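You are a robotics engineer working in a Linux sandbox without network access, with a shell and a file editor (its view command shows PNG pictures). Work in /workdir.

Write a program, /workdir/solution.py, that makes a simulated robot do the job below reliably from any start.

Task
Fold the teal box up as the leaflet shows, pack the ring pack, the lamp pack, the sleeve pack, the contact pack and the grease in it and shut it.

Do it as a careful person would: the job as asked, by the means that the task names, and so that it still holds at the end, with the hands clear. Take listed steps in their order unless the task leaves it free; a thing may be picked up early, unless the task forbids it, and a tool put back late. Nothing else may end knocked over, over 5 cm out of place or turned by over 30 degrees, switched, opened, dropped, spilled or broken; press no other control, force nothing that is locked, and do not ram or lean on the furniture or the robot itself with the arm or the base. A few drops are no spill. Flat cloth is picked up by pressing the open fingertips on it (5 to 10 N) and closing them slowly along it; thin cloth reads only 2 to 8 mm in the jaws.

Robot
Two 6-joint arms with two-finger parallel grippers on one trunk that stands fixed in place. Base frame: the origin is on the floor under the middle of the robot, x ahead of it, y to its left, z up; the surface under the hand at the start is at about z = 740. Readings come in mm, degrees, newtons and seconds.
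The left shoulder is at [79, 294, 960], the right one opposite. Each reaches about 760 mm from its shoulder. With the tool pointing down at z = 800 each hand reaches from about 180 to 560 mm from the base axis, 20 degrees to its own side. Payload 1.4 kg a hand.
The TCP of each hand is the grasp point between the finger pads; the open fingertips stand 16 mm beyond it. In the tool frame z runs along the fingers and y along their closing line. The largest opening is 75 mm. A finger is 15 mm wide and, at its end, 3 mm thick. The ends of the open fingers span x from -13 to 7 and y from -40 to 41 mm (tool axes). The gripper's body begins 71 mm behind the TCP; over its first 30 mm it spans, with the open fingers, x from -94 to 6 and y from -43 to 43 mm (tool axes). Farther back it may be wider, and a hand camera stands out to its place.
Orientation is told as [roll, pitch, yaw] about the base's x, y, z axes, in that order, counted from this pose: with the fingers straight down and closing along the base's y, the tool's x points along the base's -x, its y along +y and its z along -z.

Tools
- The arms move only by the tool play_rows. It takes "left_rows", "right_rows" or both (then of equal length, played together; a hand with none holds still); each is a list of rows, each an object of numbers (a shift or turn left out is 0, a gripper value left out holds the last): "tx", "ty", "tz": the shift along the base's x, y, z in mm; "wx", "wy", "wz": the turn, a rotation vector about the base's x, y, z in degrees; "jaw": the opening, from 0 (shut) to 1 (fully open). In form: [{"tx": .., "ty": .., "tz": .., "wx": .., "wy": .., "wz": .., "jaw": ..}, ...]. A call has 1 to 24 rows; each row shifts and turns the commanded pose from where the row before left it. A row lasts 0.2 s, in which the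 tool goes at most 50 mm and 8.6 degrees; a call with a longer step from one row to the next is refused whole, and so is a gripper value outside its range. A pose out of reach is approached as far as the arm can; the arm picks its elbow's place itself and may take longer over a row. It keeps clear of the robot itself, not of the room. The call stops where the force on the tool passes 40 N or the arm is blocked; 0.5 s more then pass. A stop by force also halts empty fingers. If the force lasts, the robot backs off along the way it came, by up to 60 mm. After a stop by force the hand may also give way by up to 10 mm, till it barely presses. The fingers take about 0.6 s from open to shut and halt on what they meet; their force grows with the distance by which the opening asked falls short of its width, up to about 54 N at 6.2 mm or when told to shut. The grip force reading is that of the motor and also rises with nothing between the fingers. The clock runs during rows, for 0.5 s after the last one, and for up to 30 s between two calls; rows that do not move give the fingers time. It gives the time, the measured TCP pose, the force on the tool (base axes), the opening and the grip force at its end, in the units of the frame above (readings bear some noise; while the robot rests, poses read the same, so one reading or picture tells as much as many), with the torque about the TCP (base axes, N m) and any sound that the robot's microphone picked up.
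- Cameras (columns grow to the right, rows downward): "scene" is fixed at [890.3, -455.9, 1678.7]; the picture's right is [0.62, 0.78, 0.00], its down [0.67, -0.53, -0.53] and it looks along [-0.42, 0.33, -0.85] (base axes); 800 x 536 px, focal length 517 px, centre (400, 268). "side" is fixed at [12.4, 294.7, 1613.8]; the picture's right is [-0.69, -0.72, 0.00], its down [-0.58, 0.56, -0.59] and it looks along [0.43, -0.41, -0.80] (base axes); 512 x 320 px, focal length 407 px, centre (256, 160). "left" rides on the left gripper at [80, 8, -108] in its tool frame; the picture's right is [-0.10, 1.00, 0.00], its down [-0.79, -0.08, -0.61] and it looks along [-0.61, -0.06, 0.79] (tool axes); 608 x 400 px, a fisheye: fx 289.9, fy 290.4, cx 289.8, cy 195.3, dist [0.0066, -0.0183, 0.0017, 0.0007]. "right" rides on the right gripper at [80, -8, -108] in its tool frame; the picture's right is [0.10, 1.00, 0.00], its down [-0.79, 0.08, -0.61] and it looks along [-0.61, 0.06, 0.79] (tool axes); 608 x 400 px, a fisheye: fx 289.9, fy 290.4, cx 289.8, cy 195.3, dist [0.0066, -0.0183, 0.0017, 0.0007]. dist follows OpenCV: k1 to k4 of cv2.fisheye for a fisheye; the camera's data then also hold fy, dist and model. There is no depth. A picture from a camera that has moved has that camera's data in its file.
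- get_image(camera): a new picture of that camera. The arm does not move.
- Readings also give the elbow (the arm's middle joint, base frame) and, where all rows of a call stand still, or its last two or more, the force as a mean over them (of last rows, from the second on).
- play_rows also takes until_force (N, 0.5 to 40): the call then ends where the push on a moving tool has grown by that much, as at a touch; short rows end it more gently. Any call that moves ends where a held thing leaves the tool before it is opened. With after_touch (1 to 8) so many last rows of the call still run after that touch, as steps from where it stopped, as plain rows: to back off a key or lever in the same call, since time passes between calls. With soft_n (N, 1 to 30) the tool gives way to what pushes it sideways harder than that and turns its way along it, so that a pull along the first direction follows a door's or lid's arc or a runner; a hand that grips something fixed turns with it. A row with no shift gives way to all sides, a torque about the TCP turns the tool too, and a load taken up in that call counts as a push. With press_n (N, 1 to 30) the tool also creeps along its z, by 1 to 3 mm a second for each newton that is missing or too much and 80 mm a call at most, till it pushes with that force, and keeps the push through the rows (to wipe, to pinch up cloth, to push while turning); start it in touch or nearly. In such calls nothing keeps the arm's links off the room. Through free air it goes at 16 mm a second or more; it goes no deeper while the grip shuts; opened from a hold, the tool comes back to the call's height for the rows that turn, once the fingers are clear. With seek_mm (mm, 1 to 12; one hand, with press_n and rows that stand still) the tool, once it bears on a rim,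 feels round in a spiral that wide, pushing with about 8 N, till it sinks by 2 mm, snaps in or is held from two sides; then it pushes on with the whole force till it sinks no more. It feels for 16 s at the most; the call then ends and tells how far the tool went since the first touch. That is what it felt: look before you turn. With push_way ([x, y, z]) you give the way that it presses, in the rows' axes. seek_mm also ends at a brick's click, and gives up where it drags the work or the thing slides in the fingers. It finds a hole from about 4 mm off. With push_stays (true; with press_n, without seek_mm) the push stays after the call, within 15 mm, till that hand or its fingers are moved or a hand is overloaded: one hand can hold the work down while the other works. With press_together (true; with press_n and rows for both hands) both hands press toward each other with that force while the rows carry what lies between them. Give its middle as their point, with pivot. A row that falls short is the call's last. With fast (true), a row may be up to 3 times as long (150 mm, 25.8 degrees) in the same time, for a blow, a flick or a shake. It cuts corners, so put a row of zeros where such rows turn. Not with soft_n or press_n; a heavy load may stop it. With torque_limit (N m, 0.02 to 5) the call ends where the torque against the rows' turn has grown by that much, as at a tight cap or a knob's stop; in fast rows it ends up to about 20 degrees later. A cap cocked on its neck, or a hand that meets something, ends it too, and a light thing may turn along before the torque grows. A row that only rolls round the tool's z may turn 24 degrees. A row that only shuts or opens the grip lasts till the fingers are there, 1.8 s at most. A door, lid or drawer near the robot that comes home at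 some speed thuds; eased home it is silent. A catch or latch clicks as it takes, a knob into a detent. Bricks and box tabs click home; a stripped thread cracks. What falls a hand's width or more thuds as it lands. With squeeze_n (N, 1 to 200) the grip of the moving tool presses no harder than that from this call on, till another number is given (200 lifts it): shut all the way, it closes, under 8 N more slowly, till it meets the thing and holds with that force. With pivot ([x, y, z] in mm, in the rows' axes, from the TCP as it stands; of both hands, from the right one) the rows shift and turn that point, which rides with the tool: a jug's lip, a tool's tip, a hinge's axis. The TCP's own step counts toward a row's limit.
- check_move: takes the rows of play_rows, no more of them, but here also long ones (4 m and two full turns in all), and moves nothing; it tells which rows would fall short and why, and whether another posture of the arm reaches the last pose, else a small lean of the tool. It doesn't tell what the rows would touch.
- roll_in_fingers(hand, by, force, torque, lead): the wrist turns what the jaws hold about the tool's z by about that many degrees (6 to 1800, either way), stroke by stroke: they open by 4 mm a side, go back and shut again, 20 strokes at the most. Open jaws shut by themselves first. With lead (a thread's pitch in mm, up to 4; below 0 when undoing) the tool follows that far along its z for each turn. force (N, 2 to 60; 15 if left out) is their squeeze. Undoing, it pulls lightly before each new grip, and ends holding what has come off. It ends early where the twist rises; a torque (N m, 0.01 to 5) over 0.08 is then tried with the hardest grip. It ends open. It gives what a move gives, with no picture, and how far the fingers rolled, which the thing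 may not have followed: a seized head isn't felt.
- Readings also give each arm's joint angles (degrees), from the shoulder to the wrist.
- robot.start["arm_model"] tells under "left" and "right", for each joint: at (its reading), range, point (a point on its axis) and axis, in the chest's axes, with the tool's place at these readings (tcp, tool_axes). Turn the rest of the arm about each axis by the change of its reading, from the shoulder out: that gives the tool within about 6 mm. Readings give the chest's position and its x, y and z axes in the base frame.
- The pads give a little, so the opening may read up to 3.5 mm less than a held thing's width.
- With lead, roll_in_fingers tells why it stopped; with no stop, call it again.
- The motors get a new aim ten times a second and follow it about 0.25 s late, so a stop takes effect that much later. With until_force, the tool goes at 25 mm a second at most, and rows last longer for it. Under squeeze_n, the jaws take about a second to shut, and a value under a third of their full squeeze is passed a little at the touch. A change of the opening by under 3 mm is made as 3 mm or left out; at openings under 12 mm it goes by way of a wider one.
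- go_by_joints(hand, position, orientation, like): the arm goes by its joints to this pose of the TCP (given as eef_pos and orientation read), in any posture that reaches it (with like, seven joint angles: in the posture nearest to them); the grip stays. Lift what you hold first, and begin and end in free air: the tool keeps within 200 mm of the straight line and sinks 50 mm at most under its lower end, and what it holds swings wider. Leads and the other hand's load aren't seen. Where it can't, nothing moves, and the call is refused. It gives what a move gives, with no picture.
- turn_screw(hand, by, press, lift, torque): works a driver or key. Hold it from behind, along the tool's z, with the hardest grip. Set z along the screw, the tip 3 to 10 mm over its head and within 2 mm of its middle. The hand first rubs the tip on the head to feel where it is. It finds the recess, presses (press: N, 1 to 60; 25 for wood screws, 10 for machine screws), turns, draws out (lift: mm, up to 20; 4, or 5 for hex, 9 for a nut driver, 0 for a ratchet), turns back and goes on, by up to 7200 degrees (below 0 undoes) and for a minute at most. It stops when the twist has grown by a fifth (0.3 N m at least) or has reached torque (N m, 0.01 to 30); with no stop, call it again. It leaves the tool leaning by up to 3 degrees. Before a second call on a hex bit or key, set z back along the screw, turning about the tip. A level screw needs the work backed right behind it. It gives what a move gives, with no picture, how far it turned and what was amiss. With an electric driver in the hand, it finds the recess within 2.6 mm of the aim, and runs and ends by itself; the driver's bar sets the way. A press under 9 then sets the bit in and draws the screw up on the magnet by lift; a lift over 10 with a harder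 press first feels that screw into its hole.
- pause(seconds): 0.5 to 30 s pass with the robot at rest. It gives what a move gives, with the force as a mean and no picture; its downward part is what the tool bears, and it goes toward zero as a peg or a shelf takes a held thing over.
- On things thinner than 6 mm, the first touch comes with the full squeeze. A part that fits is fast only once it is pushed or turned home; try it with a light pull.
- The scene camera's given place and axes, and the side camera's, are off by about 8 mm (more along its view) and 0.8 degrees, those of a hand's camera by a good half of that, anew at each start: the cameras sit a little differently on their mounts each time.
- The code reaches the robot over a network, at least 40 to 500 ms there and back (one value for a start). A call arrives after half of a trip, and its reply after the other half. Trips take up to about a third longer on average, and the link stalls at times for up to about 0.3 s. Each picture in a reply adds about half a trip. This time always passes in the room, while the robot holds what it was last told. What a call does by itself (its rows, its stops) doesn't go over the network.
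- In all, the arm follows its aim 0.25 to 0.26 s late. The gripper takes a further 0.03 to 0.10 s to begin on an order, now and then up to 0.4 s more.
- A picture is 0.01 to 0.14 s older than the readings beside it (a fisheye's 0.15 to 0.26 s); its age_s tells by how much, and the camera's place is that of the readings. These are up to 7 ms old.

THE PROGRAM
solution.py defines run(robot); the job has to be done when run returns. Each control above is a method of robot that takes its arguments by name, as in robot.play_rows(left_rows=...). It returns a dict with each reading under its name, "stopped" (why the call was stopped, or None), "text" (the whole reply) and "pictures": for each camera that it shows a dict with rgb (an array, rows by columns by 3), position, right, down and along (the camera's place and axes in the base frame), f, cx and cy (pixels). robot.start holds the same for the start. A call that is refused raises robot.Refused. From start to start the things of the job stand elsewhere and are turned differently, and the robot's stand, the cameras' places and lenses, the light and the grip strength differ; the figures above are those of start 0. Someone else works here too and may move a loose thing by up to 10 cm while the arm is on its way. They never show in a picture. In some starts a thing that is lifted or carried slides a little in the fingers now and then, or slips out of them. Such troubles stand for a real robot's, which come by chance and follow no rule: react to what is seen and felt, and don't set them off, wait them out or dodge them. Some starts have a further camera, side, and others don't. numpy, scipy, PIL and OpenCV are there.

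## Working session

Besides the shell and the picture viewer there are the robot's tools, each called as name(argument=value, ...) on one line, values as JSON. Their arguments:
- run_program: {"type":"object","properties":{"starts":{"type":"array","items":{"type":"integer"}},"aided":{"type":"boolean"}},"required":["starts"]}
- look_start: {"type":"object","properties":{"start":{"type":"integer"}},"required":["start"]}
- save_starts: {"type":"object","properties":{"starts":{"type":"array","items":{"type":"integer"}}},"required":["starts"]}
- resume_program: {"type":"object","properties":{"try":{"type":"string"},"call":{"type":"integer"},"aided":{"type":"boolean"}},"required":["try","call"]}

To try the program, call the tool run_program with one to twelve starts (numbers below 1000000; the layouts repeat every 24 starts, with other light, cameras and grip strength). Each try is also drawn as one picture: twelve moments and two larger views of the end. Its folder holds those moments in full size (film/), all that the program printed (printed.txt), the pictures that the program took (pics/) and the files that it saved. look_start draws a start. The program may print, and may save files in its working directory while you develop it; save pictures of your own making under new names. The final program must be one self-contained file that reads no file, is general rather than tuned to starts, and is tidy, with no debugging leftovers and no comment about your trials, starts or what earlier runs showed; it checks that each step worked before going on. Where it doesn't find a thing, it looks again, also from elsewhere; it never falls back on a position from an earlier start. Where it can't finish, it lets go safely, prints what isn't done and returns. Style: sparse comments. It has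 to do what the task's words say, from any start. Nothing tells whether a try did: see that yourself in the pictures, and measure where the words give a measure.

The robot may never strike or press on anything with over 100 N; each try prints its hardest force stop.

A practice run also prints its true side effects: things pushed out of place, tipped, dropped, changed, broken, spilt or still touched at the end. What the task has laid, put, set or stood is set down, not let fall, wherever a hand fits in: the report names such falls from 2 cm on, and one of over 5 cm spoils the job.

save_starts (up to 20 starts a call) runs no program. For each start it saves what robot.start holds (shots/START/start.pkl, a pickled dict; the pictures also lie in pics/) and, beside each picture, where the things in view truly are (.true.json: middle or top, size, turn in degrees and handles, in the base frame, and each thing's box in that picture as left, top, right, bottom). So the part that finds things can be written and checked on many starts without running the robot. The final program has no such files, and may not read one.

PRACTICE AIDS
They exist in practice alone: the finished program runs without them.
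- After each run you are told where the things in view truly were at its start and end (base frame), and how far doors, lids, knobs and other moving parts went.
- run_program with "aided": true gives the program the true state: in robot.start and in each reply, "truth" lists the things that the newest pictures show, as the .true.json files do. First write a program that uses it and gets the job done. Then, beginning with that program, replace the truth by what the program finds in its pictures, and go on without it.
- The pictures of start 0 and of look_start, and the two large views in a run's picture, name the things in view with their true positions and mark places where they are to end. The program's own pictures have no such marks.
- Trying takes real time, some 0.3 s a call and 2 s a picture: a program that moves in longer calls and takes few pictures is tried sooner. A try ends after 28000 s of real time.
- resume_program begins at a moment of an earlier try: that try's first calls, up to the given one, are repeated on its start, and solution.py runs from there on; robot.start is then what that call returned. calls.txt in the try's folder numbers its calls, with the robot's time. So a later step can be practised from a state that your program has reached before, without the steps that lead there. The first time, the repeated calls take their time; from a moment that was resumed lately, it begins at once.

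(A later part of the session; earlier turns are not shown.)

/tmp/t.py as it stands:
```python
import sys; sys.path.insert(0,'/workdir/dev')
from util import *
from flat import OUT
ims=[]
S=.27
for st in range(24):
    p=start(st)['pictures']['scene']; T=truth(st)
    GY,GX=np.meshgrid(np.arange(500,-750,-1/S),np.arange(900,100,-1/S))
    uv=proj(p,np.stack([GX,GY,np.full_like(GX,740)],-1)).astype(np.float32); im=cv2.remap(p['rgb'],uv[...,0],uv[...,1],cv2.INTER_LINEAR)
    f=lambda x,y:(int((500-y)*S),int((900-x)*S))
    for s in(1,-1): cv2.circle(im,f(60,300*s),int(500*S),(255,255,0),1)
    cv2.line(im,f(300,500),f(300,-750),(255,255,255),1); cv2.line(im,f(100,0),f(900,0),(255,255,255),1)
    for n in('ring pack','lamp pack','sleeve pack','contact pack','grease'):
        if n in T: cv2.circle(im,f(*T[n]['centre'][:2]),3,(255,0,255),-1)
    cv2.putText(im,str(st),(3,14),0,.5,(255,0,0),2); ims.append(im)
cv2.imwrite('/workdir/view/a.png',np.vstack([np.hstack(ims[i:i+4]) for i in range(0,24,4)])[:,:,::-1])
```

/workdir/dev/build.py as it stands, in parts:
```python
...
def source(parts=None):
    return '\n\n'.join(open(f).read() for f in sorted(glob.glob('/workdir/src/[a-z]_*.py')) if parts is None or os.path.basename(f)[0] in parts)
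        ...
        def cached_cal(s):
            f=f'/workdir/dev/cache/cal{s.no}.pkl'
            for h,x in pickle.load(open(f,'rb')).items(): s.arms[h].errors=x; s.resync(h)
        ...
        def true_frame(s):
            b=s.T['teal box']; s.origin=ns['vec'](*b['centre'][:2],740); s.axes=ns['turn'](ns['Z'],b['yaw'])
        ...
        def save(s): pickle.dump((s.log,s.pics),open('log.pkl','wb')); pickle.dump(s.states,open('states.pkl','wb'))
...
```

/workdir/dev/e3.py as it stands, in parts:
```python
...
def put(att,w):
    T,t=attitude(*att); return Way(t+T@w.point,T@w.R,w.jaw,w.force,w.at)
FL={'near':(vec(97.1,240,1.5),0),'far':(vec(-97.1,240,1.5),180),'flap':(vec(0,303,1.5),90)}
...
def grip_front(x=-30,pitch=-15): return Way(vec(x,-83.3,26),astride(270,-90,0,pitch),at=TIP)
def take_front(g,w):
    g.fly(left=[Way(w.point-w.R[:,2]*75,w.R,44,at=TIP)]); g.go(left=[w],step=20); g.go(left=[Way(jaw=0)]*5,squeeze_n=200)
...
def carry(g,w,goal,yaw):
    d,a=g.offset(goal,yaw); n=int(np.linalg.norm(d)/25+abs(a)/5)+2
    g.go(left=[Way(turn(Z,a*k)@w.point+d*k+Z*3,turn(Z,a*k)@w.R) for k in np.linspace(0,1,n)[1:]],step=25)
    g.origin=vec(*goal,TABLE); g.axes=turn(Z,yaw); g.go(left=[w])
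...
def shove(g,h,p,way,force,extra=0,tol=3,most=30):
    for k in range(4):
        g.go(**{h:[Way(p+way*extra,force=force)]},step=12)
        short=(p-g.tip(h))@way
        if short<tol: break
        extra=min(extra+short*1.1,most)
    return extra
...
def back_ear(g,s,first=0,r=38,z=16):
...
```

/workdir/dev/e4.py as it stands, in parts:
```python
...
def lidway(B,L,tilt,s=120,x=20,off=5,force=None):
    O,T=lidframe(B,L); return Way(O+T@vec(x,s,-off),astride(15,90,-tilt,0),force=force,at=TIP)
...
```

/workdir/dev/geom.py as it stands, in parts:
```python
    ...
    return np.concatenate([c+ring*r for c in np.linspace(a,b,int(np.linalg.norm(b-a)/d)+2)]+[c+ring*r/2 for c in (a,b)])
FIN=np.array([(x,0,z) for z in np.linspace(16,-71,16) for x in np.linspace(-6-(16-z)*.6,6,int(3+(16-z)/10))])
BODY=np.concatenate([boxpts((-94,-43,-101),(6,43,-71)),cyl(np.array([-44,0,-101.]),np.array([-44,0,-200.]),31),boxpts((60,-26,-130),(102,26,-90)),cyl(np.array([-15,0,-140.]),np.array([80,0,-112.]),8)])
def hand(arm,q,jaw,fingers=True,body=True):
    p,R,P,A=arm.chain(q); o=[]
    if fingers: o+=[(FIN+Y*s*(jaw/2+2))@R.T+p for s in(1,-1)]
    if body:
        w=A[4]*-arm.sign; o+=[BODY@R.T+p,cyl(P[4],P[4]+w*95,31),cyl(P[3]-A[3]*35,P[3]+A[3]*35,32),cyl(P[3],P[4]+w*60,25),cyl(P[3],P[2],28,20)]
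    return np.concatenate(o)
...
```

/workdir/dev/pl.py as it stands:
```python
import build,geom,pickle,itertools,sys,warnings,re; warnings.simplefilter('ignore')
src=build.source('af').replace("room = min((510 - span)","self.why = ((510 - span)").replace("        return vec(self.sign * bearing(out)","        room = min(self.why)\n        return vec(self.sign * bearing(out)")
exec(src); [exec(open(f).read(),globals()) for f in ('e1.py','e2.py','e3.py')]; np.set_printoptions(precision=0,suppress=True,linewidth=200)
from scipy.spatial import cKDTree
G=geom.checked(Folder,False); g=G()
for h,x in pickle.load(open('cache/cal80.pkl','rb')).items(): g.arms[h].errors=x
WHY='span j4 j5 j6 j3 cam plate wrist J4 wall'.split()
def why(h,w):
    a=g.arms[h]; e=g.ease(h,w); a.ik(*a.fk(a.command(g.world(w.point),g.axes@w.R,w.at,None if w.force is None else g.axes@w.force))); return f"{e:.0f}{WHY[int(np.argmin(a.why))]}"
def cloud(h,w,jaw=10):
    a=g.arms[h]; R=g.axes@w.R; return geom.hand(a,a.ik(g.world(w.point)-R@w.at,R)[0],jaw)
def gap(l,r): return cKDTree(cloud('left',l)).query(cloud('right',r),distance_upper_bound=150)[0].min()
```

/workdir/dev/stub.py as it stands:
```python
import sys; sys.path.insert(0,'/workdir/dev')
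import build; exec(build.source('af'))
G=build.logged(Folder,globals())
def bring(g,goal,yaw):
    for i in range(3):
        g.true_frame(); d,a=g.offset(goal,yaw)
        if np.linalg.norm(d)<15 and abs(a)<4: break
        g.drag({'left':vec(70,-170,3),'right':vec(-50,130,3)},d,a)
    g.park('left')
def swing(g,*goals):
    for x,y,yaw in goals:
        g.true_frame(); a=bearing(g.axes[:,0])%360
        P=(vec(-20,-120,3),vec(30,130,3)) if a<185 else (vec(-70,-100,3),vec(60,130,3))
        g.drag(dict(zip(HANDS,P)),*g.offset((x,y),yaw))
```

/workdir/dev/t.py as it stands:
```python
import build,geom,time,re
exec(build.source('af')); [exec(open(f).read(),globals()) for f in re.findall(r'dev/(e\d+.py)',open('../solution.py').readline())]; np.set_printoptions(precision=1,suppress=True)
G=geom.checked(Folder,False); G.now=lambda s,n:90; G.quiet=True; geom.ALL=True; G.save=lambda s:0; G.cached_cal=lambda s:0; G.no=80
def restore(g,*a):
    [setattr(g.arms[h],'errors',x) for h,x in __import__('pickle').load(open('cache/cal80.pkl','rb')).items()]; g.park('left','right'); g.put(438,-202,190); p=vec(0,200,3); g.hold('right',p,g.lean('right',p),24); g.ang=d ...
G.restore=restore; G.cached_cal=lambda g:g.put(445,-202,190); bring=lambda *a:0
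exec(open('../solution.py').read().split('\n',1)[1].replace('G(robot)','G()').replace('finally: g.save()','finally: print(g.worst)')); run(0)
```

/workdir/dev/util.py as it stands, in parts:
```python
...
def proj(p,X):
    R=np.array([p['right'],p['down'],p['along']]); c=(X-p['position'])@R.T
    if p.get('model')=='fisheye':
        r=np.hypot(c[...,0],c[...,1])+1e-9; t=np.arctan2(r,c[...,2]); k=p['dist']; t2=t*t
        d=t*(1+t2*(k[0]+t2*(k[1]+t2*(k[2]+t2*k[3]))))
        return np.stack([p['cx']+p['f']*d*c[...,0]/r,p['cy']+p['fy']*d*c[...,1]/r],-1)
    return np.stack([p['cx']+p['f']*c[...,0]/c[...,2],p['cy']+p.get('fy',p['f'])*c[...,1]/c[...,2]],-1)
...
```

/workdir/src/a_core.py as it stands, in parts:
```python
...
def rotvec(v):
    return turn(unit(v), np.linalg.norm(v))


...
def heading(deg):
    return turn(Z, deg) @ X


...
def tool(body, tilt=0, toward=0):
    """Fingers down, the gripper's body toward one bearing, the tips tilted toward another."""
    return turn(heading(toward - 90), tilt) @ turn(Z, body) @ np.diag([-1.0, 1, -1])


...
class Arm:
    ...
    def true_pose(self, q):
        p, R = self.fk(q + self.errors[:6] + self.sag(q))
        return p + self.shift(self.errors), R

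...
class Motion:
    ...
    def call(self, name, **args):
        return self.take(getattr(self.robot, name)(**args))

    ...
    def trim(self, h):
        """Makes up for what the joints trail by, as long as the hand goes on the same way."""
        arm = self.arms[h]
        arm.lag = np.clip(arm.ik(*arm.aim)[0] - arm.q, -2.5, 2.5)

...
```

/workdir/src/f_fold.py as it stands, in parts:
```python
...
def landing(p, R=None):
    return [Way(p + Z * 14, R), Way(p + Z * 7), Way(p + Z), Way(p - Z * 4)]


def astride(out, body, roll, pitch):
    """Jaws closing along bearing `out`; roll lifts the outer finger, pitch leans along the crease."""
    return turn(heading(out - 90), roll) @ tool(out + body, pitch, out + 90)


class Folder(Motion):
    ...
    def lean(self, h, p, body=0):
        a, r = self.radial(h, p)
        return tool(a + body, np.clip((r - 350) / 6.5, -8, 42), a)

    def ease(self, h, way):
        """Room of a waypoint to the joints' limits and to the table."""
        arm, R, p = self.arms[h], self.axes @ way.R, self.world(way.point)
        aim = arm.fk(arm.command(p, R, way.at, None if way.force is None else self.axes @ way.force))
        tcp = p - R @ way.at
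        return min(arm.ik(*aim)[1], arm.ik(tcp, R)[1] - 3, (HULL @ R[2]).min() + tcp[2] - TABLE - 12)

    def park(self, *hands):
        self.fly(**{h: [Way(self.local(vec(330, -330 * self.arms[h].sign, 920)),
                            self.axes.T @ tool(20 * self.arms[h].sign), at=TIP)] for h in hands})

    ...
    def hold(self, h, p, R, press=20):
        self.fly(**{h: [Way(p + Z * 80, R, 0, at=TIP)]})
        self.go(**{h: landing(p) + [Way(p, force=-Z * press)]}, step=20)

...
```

```bash
cd /workdir; cat >> dev/e4.py <<'E'
def lay(g,name,press=9,dwell=12):
    O,out=FL[name]; O=O-Y*5*(name!='flap'); e=heading(out)
    p=O+e*45+Z*30
    _,*best=max((min(12,*(g.ease('right',Way(q,astride(out,b,ro,pi),at=TIP)) for q in (p,p+Z*60,O-e*50)))-.1*abs(ro+10)-.1*abs(pi),b,ro,pi) for b in (90,-90) for ro in range(-30,31,10) for pi in range(-30,31,10))
    print('lay',_,best); R=astride(out,*best)
    g.fly(right=[Way(p+Z*55,R,0,at=TIP)])
    g.go(right=[Way(p),Way(O+e*15+Z*30)],step=15)
    x=shove(g,'right',O-e*15+Z*30,-e,-e*2.5-Z*1)
    x=shove(g,'right',O-e*28+Z*21,-e,-e*3-Z*3,x)
    if name!='flap':
        g.go(right=[Way(O-e*(29+x*k)+Z*z,force=-e*f-Z*5) for z,k,f in ((15,.8,2.2),(10,.6,1.4),(6,.4,.7))],step=6)
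        g.go(right=[Way(force=-Z*press)]*dwell)
    g.go(right=[Way(O+Z*25-e*20),Way(O+Z*38+e*10),Way(O+Z*50+e*35),Way(O+Z*85+e*35)],step=20)
def raise_back(g,w):
    g.go(left=[put((0,k),w) for k in (4,8,12,16,19)],step=15)
    R=astride(15,90,-52,0); p=vec(62,220,16); u=heading(195)
    g.fly(right=[Way(p-u*65+Z*120,R,0,at=TIP)])
    g.go(right=[Way(p-u*65+Z*12),Way(p)],step=20)
    g.go(left=[put((0,k),w) for k in (14,8,4,0)]+[Way(force=-Z*6)],right=[Way(p+Z*25)],step=10); g.true_frame()
    g.go(right=[lidway(B,B/7,52,75,55) for B in (25,40,55,70,82)],step=20)
    g.go(right=[lidway(90,20,52,75,55,force=-Y*1.5)]+[Way(force=-Y*1.5)]*20,step=20)
    g.go(right=[lidway(B,L,52,100,55,off=22) for B,L in ((75,10),(55,5),(42,0))]+[Way(vec(90,270,150))],left=[Way()],step=20)
def shut(g):
    R=tool(90,41,90); p=vec(15,-84,56); A=vec(6,0,16)
    g.fly(left=[Way(p+Z*45,R,65,at=A)]); g.go(left=[Way(p+Z*22)],step=12); g.trim('left')
    g.go(left=landing(p)+[Way(p,force=-Z*9)],step=12)
    R=astride(15,90,-52,0); p=vec(62,230,25); u=heading(195)
    g.fly(right=[Way(p-u*65+Z*120,R,0,at=TIP)])
    g.go(right=[Way(p-u*65+Z*5),Way(p)],step=20)
    g.go(right=[lidway(B,B/7,52,100,55) for B in (28,42,56,70)],step=20)
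    g.go(right=[lidway(82,12,52,100,50),lidway(88,24,46,100,40)],step=20); g.true_frame()
    g.go(right=[lidway(88,L,t,100,off=3) for L,t in ((42,38),(54,34))],step=15); g.true_frame()
    for L in (62,70,76,81): g.go(right=[lidway(88,L,30,100,off=2,force=-Z*(L-54)/15)],step=8)
    g.go(left=[Way(),Way(g.tip('left',A)+vec(0,-20,6)),Way(g.tip('left',A)+vec(0,-60,30))],step=12)
    g.go(right=[lidway(90,90,26,100,off=1.5,force=-Z*4)],step=10)
    g.go(right=[Way(force=-Z*12)]*24,step=10)
    g.go(right=[Way(),Way(g.tip('right')+Z*10)],step=15)
    g.go(right=[Way(g.tip('right')+Z*100)],step=15)
    for k in (3,10,30): g.call('pause',seconds=k)
E
cat > solution.py <<'E'
exec(open('/workdir/dev/stub.py').read()); exec(open('/workdir/dev/e1.py').read()); exec(open('/workdir/dev/e2.py').read()); exec(open('/workdir/dev/e3.py').read()); exec(open('/workdir/dev/e4.py').read())
def run(robot):
    g=G(robot); g.restore('052_start80',137); g.ang=dict(R=90,L=90,RBe=80,LBe=80,RFe=90,LFe=90,F=90,T=90,I=90)
    try:
        w=grip_front(25,-12)
        if g.quiet: g.put(465,-90,183); g.park('right'); take_front(g,w)
        g.go(left=[Way(jaw=40)]*3+[Way(w.point+Z*70)]); g.true_frame()
        p=vec(10,40,3); g.hold('left',p,g.lean('left',p),28)
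        for n in ('far','flap','near'): lay(g,n)
        g.go(left=[Way(),Way(p+Z*90)]); g.true_frame(); take_front(g,w)
        g.go(left=[Way(force=-Z*10)])
        back_ear(g,-1,45); back_ear(g,1,45); g.go(left=[Way()])
        g.true_frame(); w=Way(g.tip('left'),w.R,at=TIP); g.park('right'); carry(g,w,(440,-60),205)
        raise_back(g,w); g.go(left=[Way(jaw=40)]*3+[Way(w.point+Z*80)]); g.true_frame(); shut(g)
    except Trouble as e: print(e)
    finally: g.save()
E
cd dev; python3 t.py
```

```text
go  t=23 room 22 gap 125 body -2 ltable
lay 9.0 [90, 20, 0]
lay 10.0 [90, 10, 0]
lay 12.0 [90, -10, 0]
go  t=70 room 20 gap 121 body 1 lR
slant (10.5, 260, 32)
go  t=87 room 24 gap 24 body 43 rLBe
go  t=89 room 32 gap 21 body 38 rLBe
slant (12.0, 270, 32)
go  t=158 room 25 gap 24 body 39 ltable
[np.float64(10.502533068775165), np.float64(21.05498792337366), np.float64(-1.683335665819186)]
```

resume_program(try="052_start80", call=137, aided=true)

```text
start 80: the program ran to its end; ended at 543 s after 67 calls; force stops 0; side effects: kitbox lid is still touched; picture: runs/059_start80/film.png
truly, at the start (base frame, mm): teal box middle [505.0, 21.0, 741.0], turned 161.0 degrees; ring pack middle [612.0, 309.0, 750.0], turned -54.0 degrees; teal box inside top [505.0, 19.0, 743.0], turned 161.0 degrees; lamp pack middle [536.0, 373.0, 751.0], turned -38.0 degrees; sleeve pack middle [393.0, 244.0, 750.0], turned -137.0 degrees; contact pack middle [462.0, 310.0, 749.0], turned 155.0 degrees; grease middle [301.0, 219.0, 750.0], turned -89.0 degrees; teal box right back ear middle [347.0, -43.0, 741.0], turned to 0.0 degrees (shut 90.0, open 0.0); teal box right side middle [384.0, 63.0, 741.0], turned to 0.0 degrees (shut 90.0, open 0.0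); teal box right lid wing middle [320.0, -152.0, 741.0], turned to 0.0 degrees (shut 90.0, open 0.0); teal box back wall middle [468.0, -86.0, 741.0], turned to -0.0 degrees (shut 90.0, open 0.0); teal box right front ear middle [422.0, 169.0, 741.0], turned to -0.0 degrees (shut 90.0, open 0.0); teal box lid middle [432.0, -188.0, 741.0], turned to 0.0 degrees (shut 90.0, open 0.0); green patch lead middle [287.0, 473.0, 743.0]; green patch plug middle [405.0, 439.0, 745.0], turned -78.0 degrees; teal box front wall middle [543.0, 128.0, 741.0], turned to -0.0 degrees (shut 90.0, open 0.0)
truly, at the end (base frame, mm): teal box middle [377.0, 36.0, 742.0], turned -138.0 degrees; ring pack middle [612.0, 309.0, 750.0], turned -54.0 degrees; teal box inside top [379.0, 35.0, 743.0], turned -138.0 degrees; lamp pack middle [536.0, 373.0, 751.0], turned -38.0 degrees; sleeve pack middle [393.0, 244.0, 750.0], turned -137.0 degrees; contact pack middle [462.0, 310.0, 749.0], turned 155.0 degrees; grease middle [301.0, 219.0, 750.0], turned -89.0 degrees; teal box lid flap middle [435.0, -28.0, 959.0], turned to 74.3 degrees (shut 90.0, open 0.0); teal box wall top middle [322.0, 98.0, 795.0], turned to 79.9 degrees (shut 90.0, open 0.0); teal box lid middle [449.0, -44.0, 872.0], turned to 24.0 degrees (shut 90.0, open 0.0); teal box inner wall middle [324.0, 95.0, 770.0], turned to 99.2 degrees (shut 90.0, open 0.0); teal box front wall middle [320.0, 101.0, 768.0], turned to 89.6 degrees (shut 90.0, open 0.0); teal box left side middle [453.0, 104.0, 768.0], turned to 88.8 degrees (shut 90.0, open 0.0); teal box right lid wing middle [365.0, -92.0, 875.0], turned to 95.9 degrees (shut 90.0, open 0.0); teal box right front ear middle [268.0, 50.0, 769.0], turned to 89.6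 degrees (shut 90.0, open 0.0); teal box left lid wing middle [506.0, 34.0, 875.0], turned to 98.7 degrees (shut 90.0, open 0.0)
truly, parts that move: teal box right back ear turns from 90 (shut) to 0 (open) degrees: 0 at the start, 0 to 168.5 on the way, 92.2 at the end; teal box right side turns from 90 (shut) to 0 (open) degrees: 0 at the start, 0 to 88.8 on the way, 88.8 at the end; teal box right lid wing turns from 90 (shut) to 0 (open) degrees: 0 at the start, 0 to 169.3 on the way, 95.9 at the end; teal box back wall turns from 90 (shut) to 0 (open) degrees: -0 at the start, -2.1 to 90.6 on the way, 85.4 at the end; teal box right front ear turns from 90 (shut) to 0 (open) degrees: -0 at the start, -0 to 90 on the way, 89.6 at the end; teal box lid turns from 90 (shut) to 0 (open) degrees: 0 at the start, 0 to 38.8 on the way, 24 at the end; teal box front wall turns from 90 (shut) to 0 (open) degrees: -0 at the start, -0 to 90.4 on the way, 89.6 at the end; teal box wall top turns from 90 (shut) to 0 (open) degrees: 80 at the start, 79.6 to 80.6 on the way, 79.9 at the end
```

```bash
cd /workdir; cut -c1-200 runs/059_start80/out.txt | tail -n +8
```

```text
#144 go t=358 r[-71 234 22] e[-2 -1 -1] F[1 1 3] o0/42 | 466,-88,182 Lw=141
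#145 go t=360 r[-65 234 8] e[3 -1 0] F[-4 -1 4] o0/43 | 466,-88,181 Lw=170
#146 go t=363 r[-63 234 5] e[5 -1 -2] F[-1 1 8] o0/42 | 466,-88,181 Lw=172
#147 go t=366 r[-131 235 80] e[2 0 -6] F[2 0 -2] o0/42 | 466,-88,181 Lw=99
lay 10.736473243230686 [90, 0, 0]
#148 lay t=370 r[-2 348 91] e[-2 0 4] F[-8 2 1] o0/42 | 466,-88,181 
#149 go t=372 r[2 321 31] e[2 3 -1] F[-1 2 0] o0/42 | 466,-88,181 Flap=71
#150 go t=373 r[2 289 30] e[2 1 -2] F[-1 4 1] o0/42 | 466,-88,181 Flap=115
#151 go t=375 r[1 277 20] e[1 2 -2] F[-4 4 2] o0/42 | 466,-88,181 Flap=143
#152 go t=377 r[1 338 83] e[1 0 -3] F[2 -1 -2] o0/42 | 466,-88,181 Flap=74
lay 12.0 [90, -10, 0]
#153 lay t=380 r[141 233 87] e[-1 -2 1] F[-3 1 0] o0/42 | 466,-88,181 
#154 go t=383 r[118 234 32] e[6 -1 1] F[-2 0 1] o0/43 | 466,-88,181 Rw=66
#155 go t=384 r[88 234 32] e[6 -1 0] F[1 0 3] o0/42 | 467,-87,182 Rw=104
#156 go t=385 r[83 234 32] e[7 -1 0] F[5 -2 4] o0/42 | 467,-86,183 Rw=106
#157 go t=387 r[68 233 23] e[5 -2 0] F[9 0 4] o0/42 | 467,-86,183 Rw=138
#158 go t=389 r[62 234 11] e[-3 -1 4] F[-3 0 4] o0/42 | 467,-86,183 Rw=162
#159 go t=392 r[66 234 7] e[0 -1 -1] F[-2 0 6] o0/42 | 467,-86,183 Rw=169
#160 go t=395 r[133 233 87] e[1 -2 0] F[1 0 -2] o0/42 | 467,-86,183 Rw=96
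#161 go t=397 l[7 37 91] e[-3 -3 -2] F[-3 2 -1] o0/42 | 467,-86,183 
#162 take_front t=400 l[39 -82 96] e[-1 2 -3] F[-8 7 0] o44/0 | 467,-86,183 
#163 go t=401 l[23 -83 30] e[-2 1 4] F[-5 6 0] o44/0 | 467,-86,183 
#164 go t=403 l[24 -82 28] e[-1 1 2] F[0 0 1] o9/55 | 467,-85,183 
#165 go t=404 l[24 -84 27] e[-1 -1 1] F[1 -1 10] o9/55 | 467,-85,183 
slant (10.5, 260, 32)
#166 back_ear t=410 r[-96 130 93] e[-2 1 2] F[9 -1 -1] o0/42 | 467,-85,183 
#167 go t=414 r[-93 49 23] e[-1 3 7] F[6 2 1] o0/43 | 469,-83,183 LBe=172
#168 go t=417 r[-28 50 93] e[-1 0 -3] F[-2 1 -1] o0/42 | 470,-83,183 LBe=94
slant (12.0, 270, 32)
#169 back_ear t=419 r[94 128 91] e[0 -1 0] F[-5 0 0] o0/42 | 470,-83,183 
#170 go t=424 r[90 47 17] e[-2 1 1] F[-5 2 0] o0/42 | 466,-83,181 RBe=168
#171 go t=426 r[25 49 93] e[-1 -1 -3] F[2 -1 -4] o0/42 | 466,-83,181 RBe=92
#172 go t=427 l[24 -83 28] e[-1 0 2] F[6 -7 0] o9/54 | 466,-83,182 
#173 park t=430 r[141 240 181] e[-3 -2 1] F[-6 -1 3] o0/42 | 466,-83,182 
#174 go t=432 l[75 -86 30] e[-4 2 -2] F[-2 2 1] o9/55 | 444,-63,203 
#175 go t=433 l[21 -76 29] e[-3 3 1] F[-1 2 1] o9/55 | 444,-63,203 
#176 go t=435 l[22 -88 30] e[-3 1 1] F[-3 3 3] o9/55 | 442,-57,204 t19 z769 
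#177 raise_back t=438 r[123 237 138] e[-2 0 2] F[-2 4 -1] o0/43 | 442,-57,204 t19 z769 
#178 go t=441 r[61 219 18] e[-1 -1 2] F[2 -2 1] o0/42 | 442,-56,204 t19 z769 B=-2
#179 go t=443 l[18 -73 29] e[-7 6 1] F[0 -1 6] o9/55 r[63 218 36] e[1 -2 -5] F[0 1 -2] o0/42 | 453,-63,206 t3 z746 Lid=9 Flap=73 T=81
#180 go t=446 r[52 99 126] e[-3 5 -3] F[-2 2 -1] o0/42 | 456,-57,208 t2 z744 Lid=10 T=80
#181 go t=451 r[49 73 129] e[-6 8 3] F[-1 4 1] o0/42 | 454,-57,207 t1 z743 Flap=72
#182 go t=455 l[31 -87 30] e[-3 1 1] F[1 -2 0] o9/54 r[89 267 146] e[-1 -3 -4] F[-1 -1 -2] o0/42 | 446,-58,206 Lid=1
#183 go t=457 l[26 -79 102] e[1 0 -6] F[1 -4 -2] o40/0 | 446,-58,206 I=99
#184 shut t=460 l[14 -84 98] e[-1 0 -3] F[-2 3 0] o65/0 | 446,-58,206 
#185 go t=462 l[13 -83 80] e[-2 1 2] F[0 -1 2] o65/0 | 446,-58,206 
#186 go t=464 l[13 -87 52] e[-2 -3 -4] F[-1 2 9] o65/0 | 446,-58,206 
#187 shut t=466 r[122 245 143] e[-3 -2 -2] F[-3 4 -1] o0/42 | 446,-58,206 
#188 go t=468 r[59 228 28] e[-3 -2 3] F[4 -2 3] o0/42 | 446,-58,206 B=39
#189 go t=472 r[52 128 147] e[-3 1 -2] F[-2 3 0] o0/42 | 448,-59,207 t1 z743 Lid=5
#190 go t=473 r[34 64 151] e[-6 8 2] F[0 3 2] o0/43 | 448,-59,207 t1 z743 Lid=17
#191 go t=475 r[2 30 135] e[-18 18 17] F[2 4 3] o0/43 | 447,-58,206 B=91 Lid=37 Flap=70
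#192 go t=476 r[-9 34 129] e[-29 31 23] F[4 6 4] o0/42 | 447,-58,206 
#193 go t=478 r[-17 37 122] e[-37 41 29] F[0 7 7] o0/42 | 447,-58,206 
#194 go t=479 r[-21 40 117] e[-41 47 33] F[2 10 9] o0/42 | 447,-58,206 
#195 go t=480 r[-26 41 113] e[-46 51 37] F[0 9 10] o0/42 | 447,-58,206 
#196 go t=484 l[14 -148 76] e[0 2 -4] F[-1 3 -1] o65/0 | 406,-4,221 Lid=38 Flap=83 RBe=94
#197 go t=485 r[-2 -5 84] e[-22 8 28] F[5 4 12] o0/43 | 407,2,222 Flap=92
#198 go t=491 r[0 -5 79] e[-20 9 24] F[4 3 20] o0/42 | 407,2,222 Lid=39 Flap=96
#199 go t=493 r[0 -5 79] e[-20 9 24] F[3 2 20] o0/43 | 407,3,223 
#200 go t=495 r[-8 -4 97] e[-8 0 7] F[2 -1 2] o0/42 | 400,12,223 B=85 Lid=28 RBe=92
#201 go t=498 r[-11 -4 192] e[-3 0 -4] F[1 0 -2] o0/42 | 378,36,222 Lid=24 Flap=74
#202 shut t=502 | 378,36,222 
#203 shut t=512 | 378,36,222 
#204 shut t=543 | 377,36,222 
```

View /workdir/runs/059_start80/film.png

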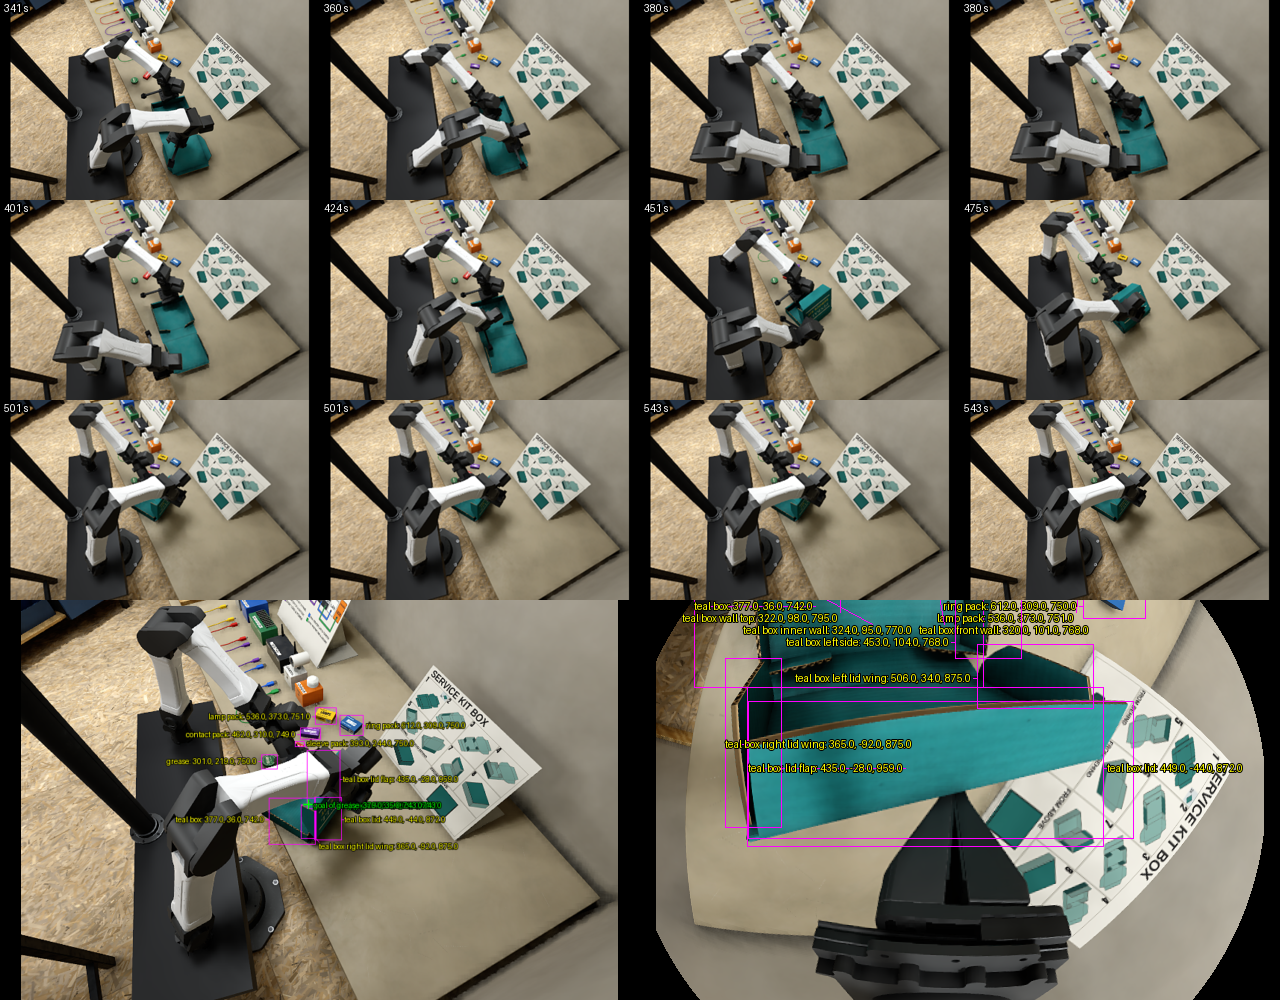

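```bash
cd /workdir; cp solution.py /tmp/sol59.py; cat > solution.py <<'E'
exec(open('/workdir/dev/stub.py').read()); exec(open('/workdir/dev/e1.py').read())
def run(robot):
    g=G(robot); g.cached_cal(); g.origin=vec(0,0,0); g.axes=np.eye(3)
    try:
        g.fly(left=[Way(vec(370,90,880),tool(0),0,at=TIP)],right=[Way(vec(420,-110,900),tool(90,50,90),75,at=TIP)])
        g.call('get_image',camera='right')
        g.fly(left=[Way(vec(400,90,880),tool(70),75,at=TIP)])
        g.call('get_image',camera='right')
    except Trouble as e: print(e)
    finally: g.save()
E
cd dev; python3 t.py
```

```text
[np.float64(13.900834936764383), np.float64(101.12631560327418), np.float64(894.4803174087648)]
```

run_program(starts=[80], aided=true)

```text
start 80: the program ran to its end; ended at 7 s after 4 calls; force stops 0; side effects: none; picture: runs/060_start80/film.png
truly, at the start (base frame, mm): teal box middle [505.0, 21.0, 741.0], turned 161.0 degrees; ring pack middle [612.0, 309.0, 750.0], turned -54.0 degrees; teal box inside top [505.0, 19.0, 743.0], turned 161.0 degrees; lamp pack middle [536.0, 373.0, 751.0], turned -38.0 degrees; sleeve pack middle [393.0, 244.0, 750.0], turned -137.0 degrees; contact pack middle [462.0, 310.0, 749.0], turned 155.0 degrees; grease middle [301.0, 219.0, 750.0], turned -89.0 degrees; teal box right back ear middle [347.0, -43.0, 741.0], turned to 0.0 degrees (shut 90.0, open 0.0); teal box right side middle [384.0, 63.0, 741.0], turned to 0.0 degrees (shut 90.0, open 0.0); teal box right lid wing middle [320.0, -152.0, 741.0], turned to 0.0 degrees (shut 90.0, open 0.0); teal box back wall middle [468.0, -86.0, 741.0], turned to -0.0 degrees (shut 90.0, open 0.0); teal box right front ear middle [422.0, 169.0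, 741.0], turned to -0.0 degrees (shut 90.0, open 0.0); teal box lid middle [432.0, -188.0, 741.0], turned to 0.0 degrees (shut 90.0, open 0.0); green patch lead middle [287.0, 473.0, 743.0]; green patch plug middle [405.0, 439.0, 745.0], turned -78.0 degrees; teal box front wall middle [543.0, 128.0, 741.0], turned to -0.0 degrees (shut 90.0, open 0.0)
truly, at the end (base frame, mm): teal box middle [505.0, 21.0, 741.0], turned 161.0 degrees; ring pack middle [612.0, 309.0, 750.0], turned -54.0 degrees; teal box inside top [505.0, 19.0, 743.0], turned 161.0 degrees; lamp pack middle [536.0, 373.0, 751.0], turned -38.0 degrees; sleeve pack middle [393.0, 244.0, 750.0], turned -137.0 degrees; contact pack middle [462.0, 310.0, 749.0], turned 155.0 degrees; grease middle [301.0, 219.0, 750.0], turned -89.0 degrees; teal box right side middle [384.0, 63.0, 741.0], turned to 0.0 degrees (shut 90.0, open 0.0); teal box right front ear middle [422.0, 169.0, 741.0], turned to -0.0 degrees (shut 90.0, open 0.0); teal box back wall middle [468.0, -86.0, 741.0], turned to -0.0 degrees (shut 90.0, open 0.0); teal box lid middle [432.0, -188.0, 741.0], turned to 0.0 degrees (shut 90.0, open 0.0); teal box right lid wing middle [320.0, -152.0, 741.0], turned to 0.0 degrees (shut 90.0, open 0.0); teal box right back ear middle [347.0, -43.0, 741.0], turned to 0.0 degrees (shut 90.0, open 0.0); teal box front wall middle [543.0, 128.0, 741.0], turned to -0.0 degrees (shut 90.0, open 0.0); teal box wall top middle [552.0, 156.0, 741.0], turned to -0.0 degrees (shut 90.0, open 0.0); teal box left lid wing middle [542.0, -230.0, 741.0], turned to 0.0 degrees (shut 90.0, open 0.0)
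truly, parts that move: teal box right back ear turns from 90 (shut) to 0 (open) degrees: 0 at the start, 0 to 0 on the way, 0 at the end; teal box right side turns from 90 (shut) to 0 (open) degrees: 0 at the start, 0 to 0 on the way, 0 at the end; teal box right lid wing turns from 90 (shut) to 0 (open) degrees: 0 at the start, 0 to 0 on the way, 0 at the end; teal box back wall turns from 90 (shut) to 0 (open) degrees: -0 at the start, -0 to -0 on the way, -0 at the end; teal box right front ear turns from 90 (shut) to 0 (open) degrees: -0 at the start, -0 to -0 on the way, -0 at the end; teal box lid turns from 90 (shut) to 0 (open) degrees: 0 at the start, 0 to 0 on the way, 0 at the end; teal box front wall turns from 90 (shut) to 0 (open) degrees: -0 at the start, -0 to -0 on the way, -0 at the end; teal box left lid wing turns from 90 (shut) to 0 (open) degrees: 0 at the start, 0 to 0 on the way, 0 at the end
```

```bash
cd /workdir/dev; cat util.py | head -30; cat > /tmp/g.py <<'E'
import sys; sys.path.insert(0,'/workdir/dev')
import build,pickle,glob; exec(build.source('a')); from util import proj
log,pics=pickle.load(open(glob.glob('/workdir/runs/060_*/log.pkl')[0],'rb'))
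ims=[]
for k,p in enumerate(pics):
    A={h:Arm(h) for h in HANDS}
    for h in A: A[h].errors=p['errors'][h]
    pr,Rr=A['right'].fk(p['q']['right']); pt,Rt=A['right'].true_pose(p['q']['right']); x=A['right'].errors
    q=dict(p); q['position']=pt+Rt@(Rr.T@(p['position']-pr)+x[9:12])
    for n in('right','down','along'): q[n]=Rt@rotvec(x[12:])@Rr.T@p[n]
    pl,Rl=A['left'].true_pose(p['q']['left'])
    if k==0:
        S=3; GX,GZ=np.meshgrid(np.arange(-130,130,1/S),np.arange(-200,30,1/S)); P=np.stack([GX,0*GX,GZ],-1)@Rl.T+pl; uv=proj(q,P).astype(np.float32)
        im=cv2.remap(p['rgb'],uv[...,0],uv[...,1],cv2.INTER_CUBIC); im=(255*(im/255.)**.6).astype(np.uint8)
        for a in range(-120,121,20):
            for b in range(-200,21,20): cv2.circle(im,((a+130)*S,(b+200)*S),2,(255,0,0) if a and b else (0,255,0),-1)
        ims.append(im)
    else: ims.append(cv2.resize((255*(p['rgb'][::-1,::-1]/255.)**.6).astype(np.uint8),(1049,690))[:,150:850])
cv2.imwrite('/workdir/view/a.png',np.hstack(ims)[:,:,::-1])
E
python3 /tmp/g.py
```

```text
import os,json,pickle,numpy as np,cv2
def truth(i):
    T={}
    for f in os.listdir(f'/workdir/shots/{i}/pics'):
        if f.endswith('true.json'):
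            for t in json.load(open(f'/workdir/shots/{i}/pics/'+f))['things']: T[t['name']]=t
    return T
def start(i): return pickle.load(open(f'/workdir/shots/{i}/start.pkl','rb'))
def loadpic(path):
    p=json.load(open(path[:-4]+'.json'))
    for k in ('position','right','down','along','dist'):
        if k in p: p[k]=np.array(p[k])
    p['rgb']=cv2.imread(path)[:,:,::-1].copy()
    return p
def proj(p,X):
    R=np.array([p['right'],p['down'],p['along']]); c=(X-p['position'])@R.T
    if p.get('model')=='fisheye':
        r=np.hypot(c[...,0],c[...,1])+1e-9; t=np.arctan2(r,c[...,2]); k=p['dist']; t2=t*t
        d=t*(1+t2*(k[0]+t2*(k[1]+t2*(k[2]+t2*k[3]))))
        return np.stack([p['cx']+p['f']*d*c[...,0]/r,p['cy']+p['fy']*d*c[...,1]/r],-1)
    return np.stack([p['cx']+p['f']*c[...,0]/c[...,2],p['cy']+p.get('fy',p['f'])*c[...,1]/c[...,2]],-1)
def Rz(a):
    a=np.radians(a); return np.array([[np.cos(a),-np.sin(a),0],[np.sin(a),np.cos(a),0],[0,0,1]])
```

View /workdir/view/a.png

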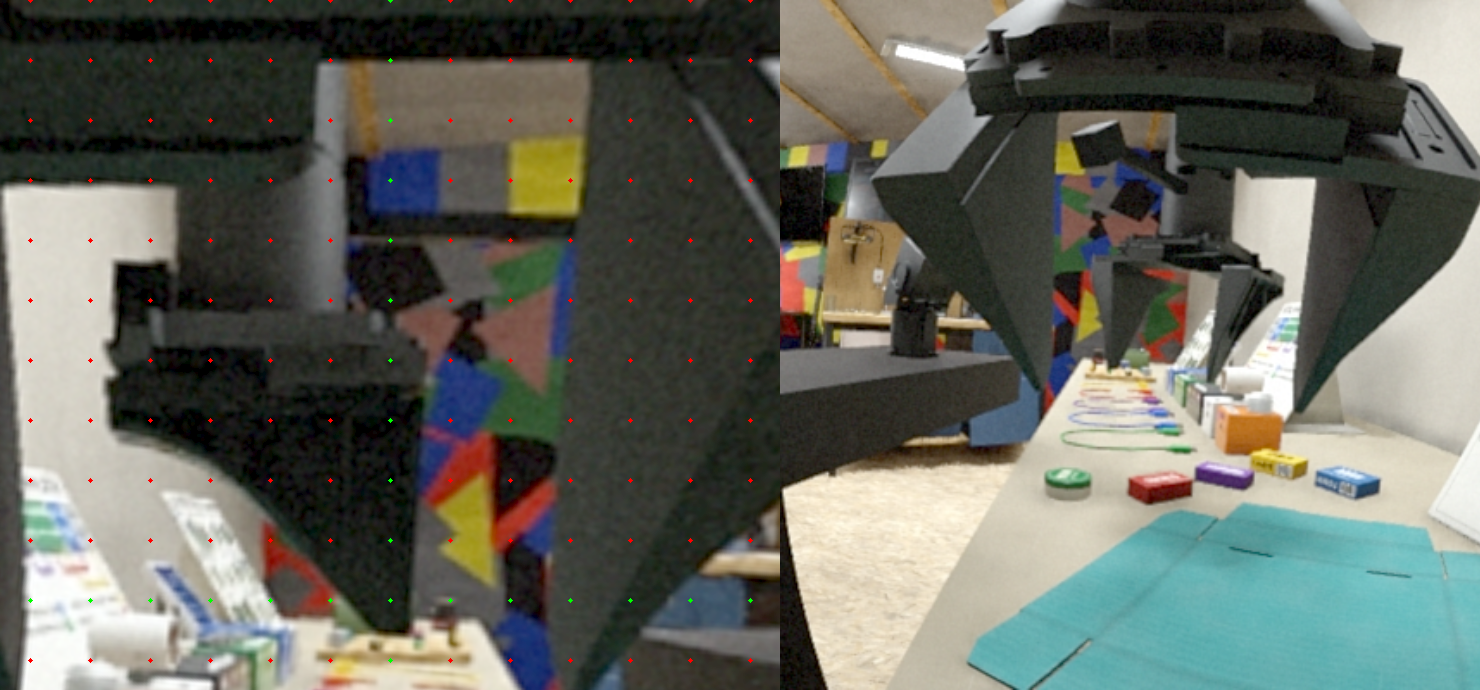

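```bash
cd /workdir
python3 - <<'E'
import re
s=open('dev/geom.py').read()
s=s.replace("FIN=np.array([(x,0,z) for z in np.linspace(16,-71,16) for x in np.linspace(-6-(16-z)*.6,6,int(3+(16-z)/10))])","FIN=np.array([(x,y,z) for z in np.linspace(16,-71,16) for x in np.linspace(-np.interp(-z,(-16,31,44,52),(8,45,62,92)),7,int(3+(16-z)/8)) for y in (0,min(26,(16-z)*.36))])")
s=s.replace("o+=[(FIN+Y*s*(jaw/2+2))@R.T+p for s in(1,-1)]","o+=[(FIN*[1,s,1]+Y*s*(jaw/2+2))@R.T+p for s in(1,-1)]")
open('dev/geom.py','w').write(s)
s=open('dev/e4.py').read()
s=s.replace("R=tool(90,41,90); p=vec(15,-84,56)","R=tool(90,53,90); p=vec(15,-83,56)")
open('dev/e4.py','w').write(s)
E
cat > solution.py <<'E'
exec(open('/workdir/dev/stub.py').read()); exec(open('/workdir/dev/e1.py').read()); exec(open('/workdir/dev/e2.py').read()); exec(open('/workdir/dev/e3.py').read()); exec(open('/workdir/dev/e4.py').read())
def run(robot):
    g=G(robot); g.restore('059_start80',183); g.ang=dict(R=90,L=90,RBe=80,LBe=80,RFe=90,LFe=90,F=90,T=90,I=90)
    try:
        if g.quiet: g.put(446,-58,206); g.park('right')
        g.true_frame(); shut(g)
    except Trouble as e: print(e)
    finally: g.save()
E
cd dev; python3 t.py; cat > /tmp/p.py <<'E'
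exec(open('pl.py').read())
for pose in ((446,-58,206),(470,-80,206),(490,-60,215),(480,-100,200),(470,-120,215)):
    g.put(*pose); print(pose,[why('left',Way(vec(15,-83,56+dz),tool(90,t,90),at=vec(6,0,16))) for t in (48,53,58) for dz in (0,45)])
E
python3 /tmp/p.py 2>&1 || (cp /tmp/p.py p_.py; python3 p_.py)
```

```text
go  t=39 room 14 gap 13 body -2 ltable
[np.float64(13.157156540413808), np.float64(13.374926135635336), np.float64(-2.1245148354101957)]
Traceback (most recent call last):
  File "/tmp/p.py", line 1, in <module>
    exec(open('pl.py').read())
    ~~~~^^^^^^^^^^^^^^^^^^^^^^
  File "<string>", line 1, in <module>
ModuleNotFoundError: No module named 'build'
(446, -58, 206) ['35j3', '38j3', '31j3', '33j3', '19j3', '28j3']
(470, -80, 206) ['44j3', '47j5', '31j3', '41j3', '19j3', '36j3']
(490, -60, 215) ['42j3', '45j3', '31j3', '39j3', '19j3', '34j3']
(480, -100, 200) ['44j5', '46j5', '31j5', '43j5', '19j5', '40j5']
(470, -120, 215) ['43cam', '43cam', '31j3', '43cam', '19j3', '39j3']
```

resume_program(try="059_start80", call=183, aided=true)

```text
start 80: the program ran to its end; ended at 545 s after 21 calls; force stops 0; side effects: kitbox front is still touched; kitbox lid is still touched; picture: runs/061_start80/film.png
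truly, at the start (base frame, mm): teal box middle [505.0, 21.0, 741.0], turned 161.0 degrees; ring pack middle [612.0, 309.0, 750.0], turned -54.0 degrees; teal box inside top [505.0, 19.0, 743.0], turned 161.0 degrees; lamp pack middle [536.0, 373.0, 751.0], turned -38.0 degrees; sleeve pack middle [393.0, 244.0, 750.0], turned -137.0 degrees; contact pack middle [462.0, 310.0, 749.0], turned 155.0 degrees; grease middle [301.0, 219.0, 750.0], turned -89.0 degrees; teal box right back ear middle [347.0, -43.0, 741.0], turned to 0.0 degrees (shut 90.0, open 0.0); teal box right side middle [384.0, 63.0, 741.0], turned to 0.0 degrees (shut 90.0, open 0.0); teal box right lid wing middle [320.0, -152.0, 741.0], turned to 0.0 degrees (shut 90.0, open 0.0); teal box back wall middle [468.0, -86.0, 741.0], turned to -0.0 degrees (shut 90.0, open 0.0); teal box right front ear middle [422.0, 169.0, 741.0], turned to -0.0 degrees (shut 90.0, open 0.0); teal box lid middle [432.0, -188.0, 741.0], turned to 0.0 degrees (shut 90.0, open 0.0); green patch lead middle [287.0, 473.0, 743.0]; green patch plug middle [405.0, 439.0, 745.0], turned -78.0 degrees; teal box front wall middle [543.0, 128.0, 741.0], turned to -0.0 degrees (shut 90.0, open 0.0)
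truly, at the end (base frame, mm): teal box middle [420.0, 52.0, 741.0], turned -151.0 degrees; ring pack middle [612.0, 309.0, 750.0], turned -54.0 degrees; teal box inside top [421.0, 50.0, 743.0], turned -151.0 degrees; lamp pack middle [536.0, 373.0, 751.0], turned -38.0 degrees; sleeve pack middle [393.0, 244.0, 750.0], turned -137.0 degrees; contact pack middle [462.0, 310.0, 749.0], turned 155.0 degrees; grease middle [298.0, 225.0, 751.0], turned -90.0 degrees; teal box right front ear middle [316.0, 90.0, 769.0], turned to 89.6 degrees (shut 90.0, open 0.0); teal box lid middle [464.0, -27.0, 869.0], turned to 37.1 degrees (shut 90.0, open 0.0); teal box front wall middle [378.0, 128.0, 768.0], turned to 89.6 degrees (shut 90.0, open 0.0); teal box wall top middle [379.0, 125.0, 795.0], turned to 79.9 degrees (shut 90.0, open 0.0); teal box lid flap middle [445.0, 7.0, 956.0], turned to 57.3 degrees (shut 90.0, open 0.0); teal box inner wall middle [381.0, 122.0, 770.0], turned to 99.2 degrees (shut 90.0, open 0.0); teal box right lid wing middle [371.0, -55.0, 868.0], turned to 95.9 degrees (shut 90.0, open 0.0); teal box right side middle [331.0, 2.0, 768.0], turned to 88.8 degrees (shut 90.0, open 0.0); teal box left lid wing middle [536.0, 36.0, 868.0], turned to 98.7 degrees (shut 90.0, open 0.0)
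truly, parts that move: teal box right back ear turns from 90 (shut) to 0 (open) degrees: 0 at the start, 0 to 168.5 on the way, 92.2 at the end; teal box right side turns from 90 (shut) to 0 (open) degrees: 0 at the start, 0 to 88.8 on the way, 88.8 at the end; teal box right lid wing turns from 90 (shut) to 0 (open) degrees: 0 at the start, 0 to 169.3 on the way, 95.9 at the end; teal box back wall turns from 90 (shut) to 0 (open) degrees: -0 at the start, -2.1 to 90.5 on the way, 87.9 at the end; teal box right front ear turns from 90 (shut) to 0 (open) degrees: -0 at the start, -0 to 90 on the way, 89.6 at the end; teal box lid turns from 90 (shut) to 0 (open) degrees: 0 at the start, 0 to 56.9 on the way, 37.1 at the end; teal box front wall turns from 90 (shut) to 0 (open) degrees: -0 at the start, -0 to 90.4 on the way, 89.6 at the end; teal box wall top turns from 90 (shut) to 0 (open) degrees: 80 at the start, 79.6 to 80.6 on the way, 79.9 at the end
```

```bash
cd /workdir; cut -c1-200 runs/061_start80/out.txt
```

```text
#184 shut t=461 l[14 -83 97] e[-1 0 -4] F[-2 4 -2] o65/0 | 446,-58,206 F=90 I=99 L=89 Lid=1 Flap=72 RFe=90 Rw=96 R=89 T=80
#185 go t=462 l[14 -82 79] e[-1 1 1] F[0 0 2] o65/0 | 446,-58,206 
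#186 go t=465 l[13 -85 53] e[-2 -2 -3] F[1 0 7] o65/0 | 446,-59,206 
#187 shut t=466 r[121 246 144] e[-4 -1 -1] F[-1 3 0] o0/42 | 446,-59,206 
#188 go t=469 r[60 227 28] e[-2 -3 3] F[1 -1 1] o0/43 | 446,-59,206 B=39
#189 go t=472 r[52 128 149] e[-3 1 0] F[-3 3 -2] o0/42 | 451,-31,206 t1 z743 Lid=4 RBe=92
#190 go t=474 r[37 59 150] e[-3 3 1] F[0 1 -1] o0/42 | 454,-26,206 t4 z748 Lid=6
#191 go t=476 r[10 16 126] e[-10 5 8] F[2 1 1] o0/42 | 455,-22,207 Lw=99 Lid=46
#192 go t=478 r[11 11 120] e[-9 9 14] F[5 3 5] o0/43 | 457,-18,208 Lid=50 Flap=73
#193 go t=479 r[7 7 115] e[-13 10 22] F[3 4 9] o0/43 | 460,-15,209 B=90 Lid=53 Flap=70
#194 go t=480 r[3 4 112] e[-17 12 28] F[10 6 10] o0/42 | 463,-13,209 Lid=55 Flap=66
#195 go t=482 r[-2 6 110] e[-22 15 34] F[9 7 14] o0/42 | 469,-13,212 Lid=57 Flap=61
#196 go t=486 l[54 -171 31] e[0 2 -2] F[1 1 -5] o65/0 | 424,49,213 B=85 LBe=94 Lid=42
#197 go t=488 r[11 7 58] e[-9 20 2] F[0 3 4] o0/43 | 421,54,212 B=90 Lid=40
#198 go t=493 r[16 7 54] e[-4 20 -2] F[0 3 13] o0/42 | 421,54,212 Lid=39
#199 go t=495 r[16 7 54] e[-4 20 -2] F[0 3 13] o0/42 | 421,54,212 
#200 go t=498 r[11 9 66] e[-6 2 2] F[-3 0 0] o0/43 | 421,54,211 B=88 Lid=37
#201 go t=500 r[8 10 162] e[-3 1 -4] F[2 0 -3] o0/43 | 420,52,209 Flap=57
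#202 shut t=504 | 420,52,209 
#203 shut t=514 | 420,52,209 
#204 shut t=545 | 420,52,209 
```

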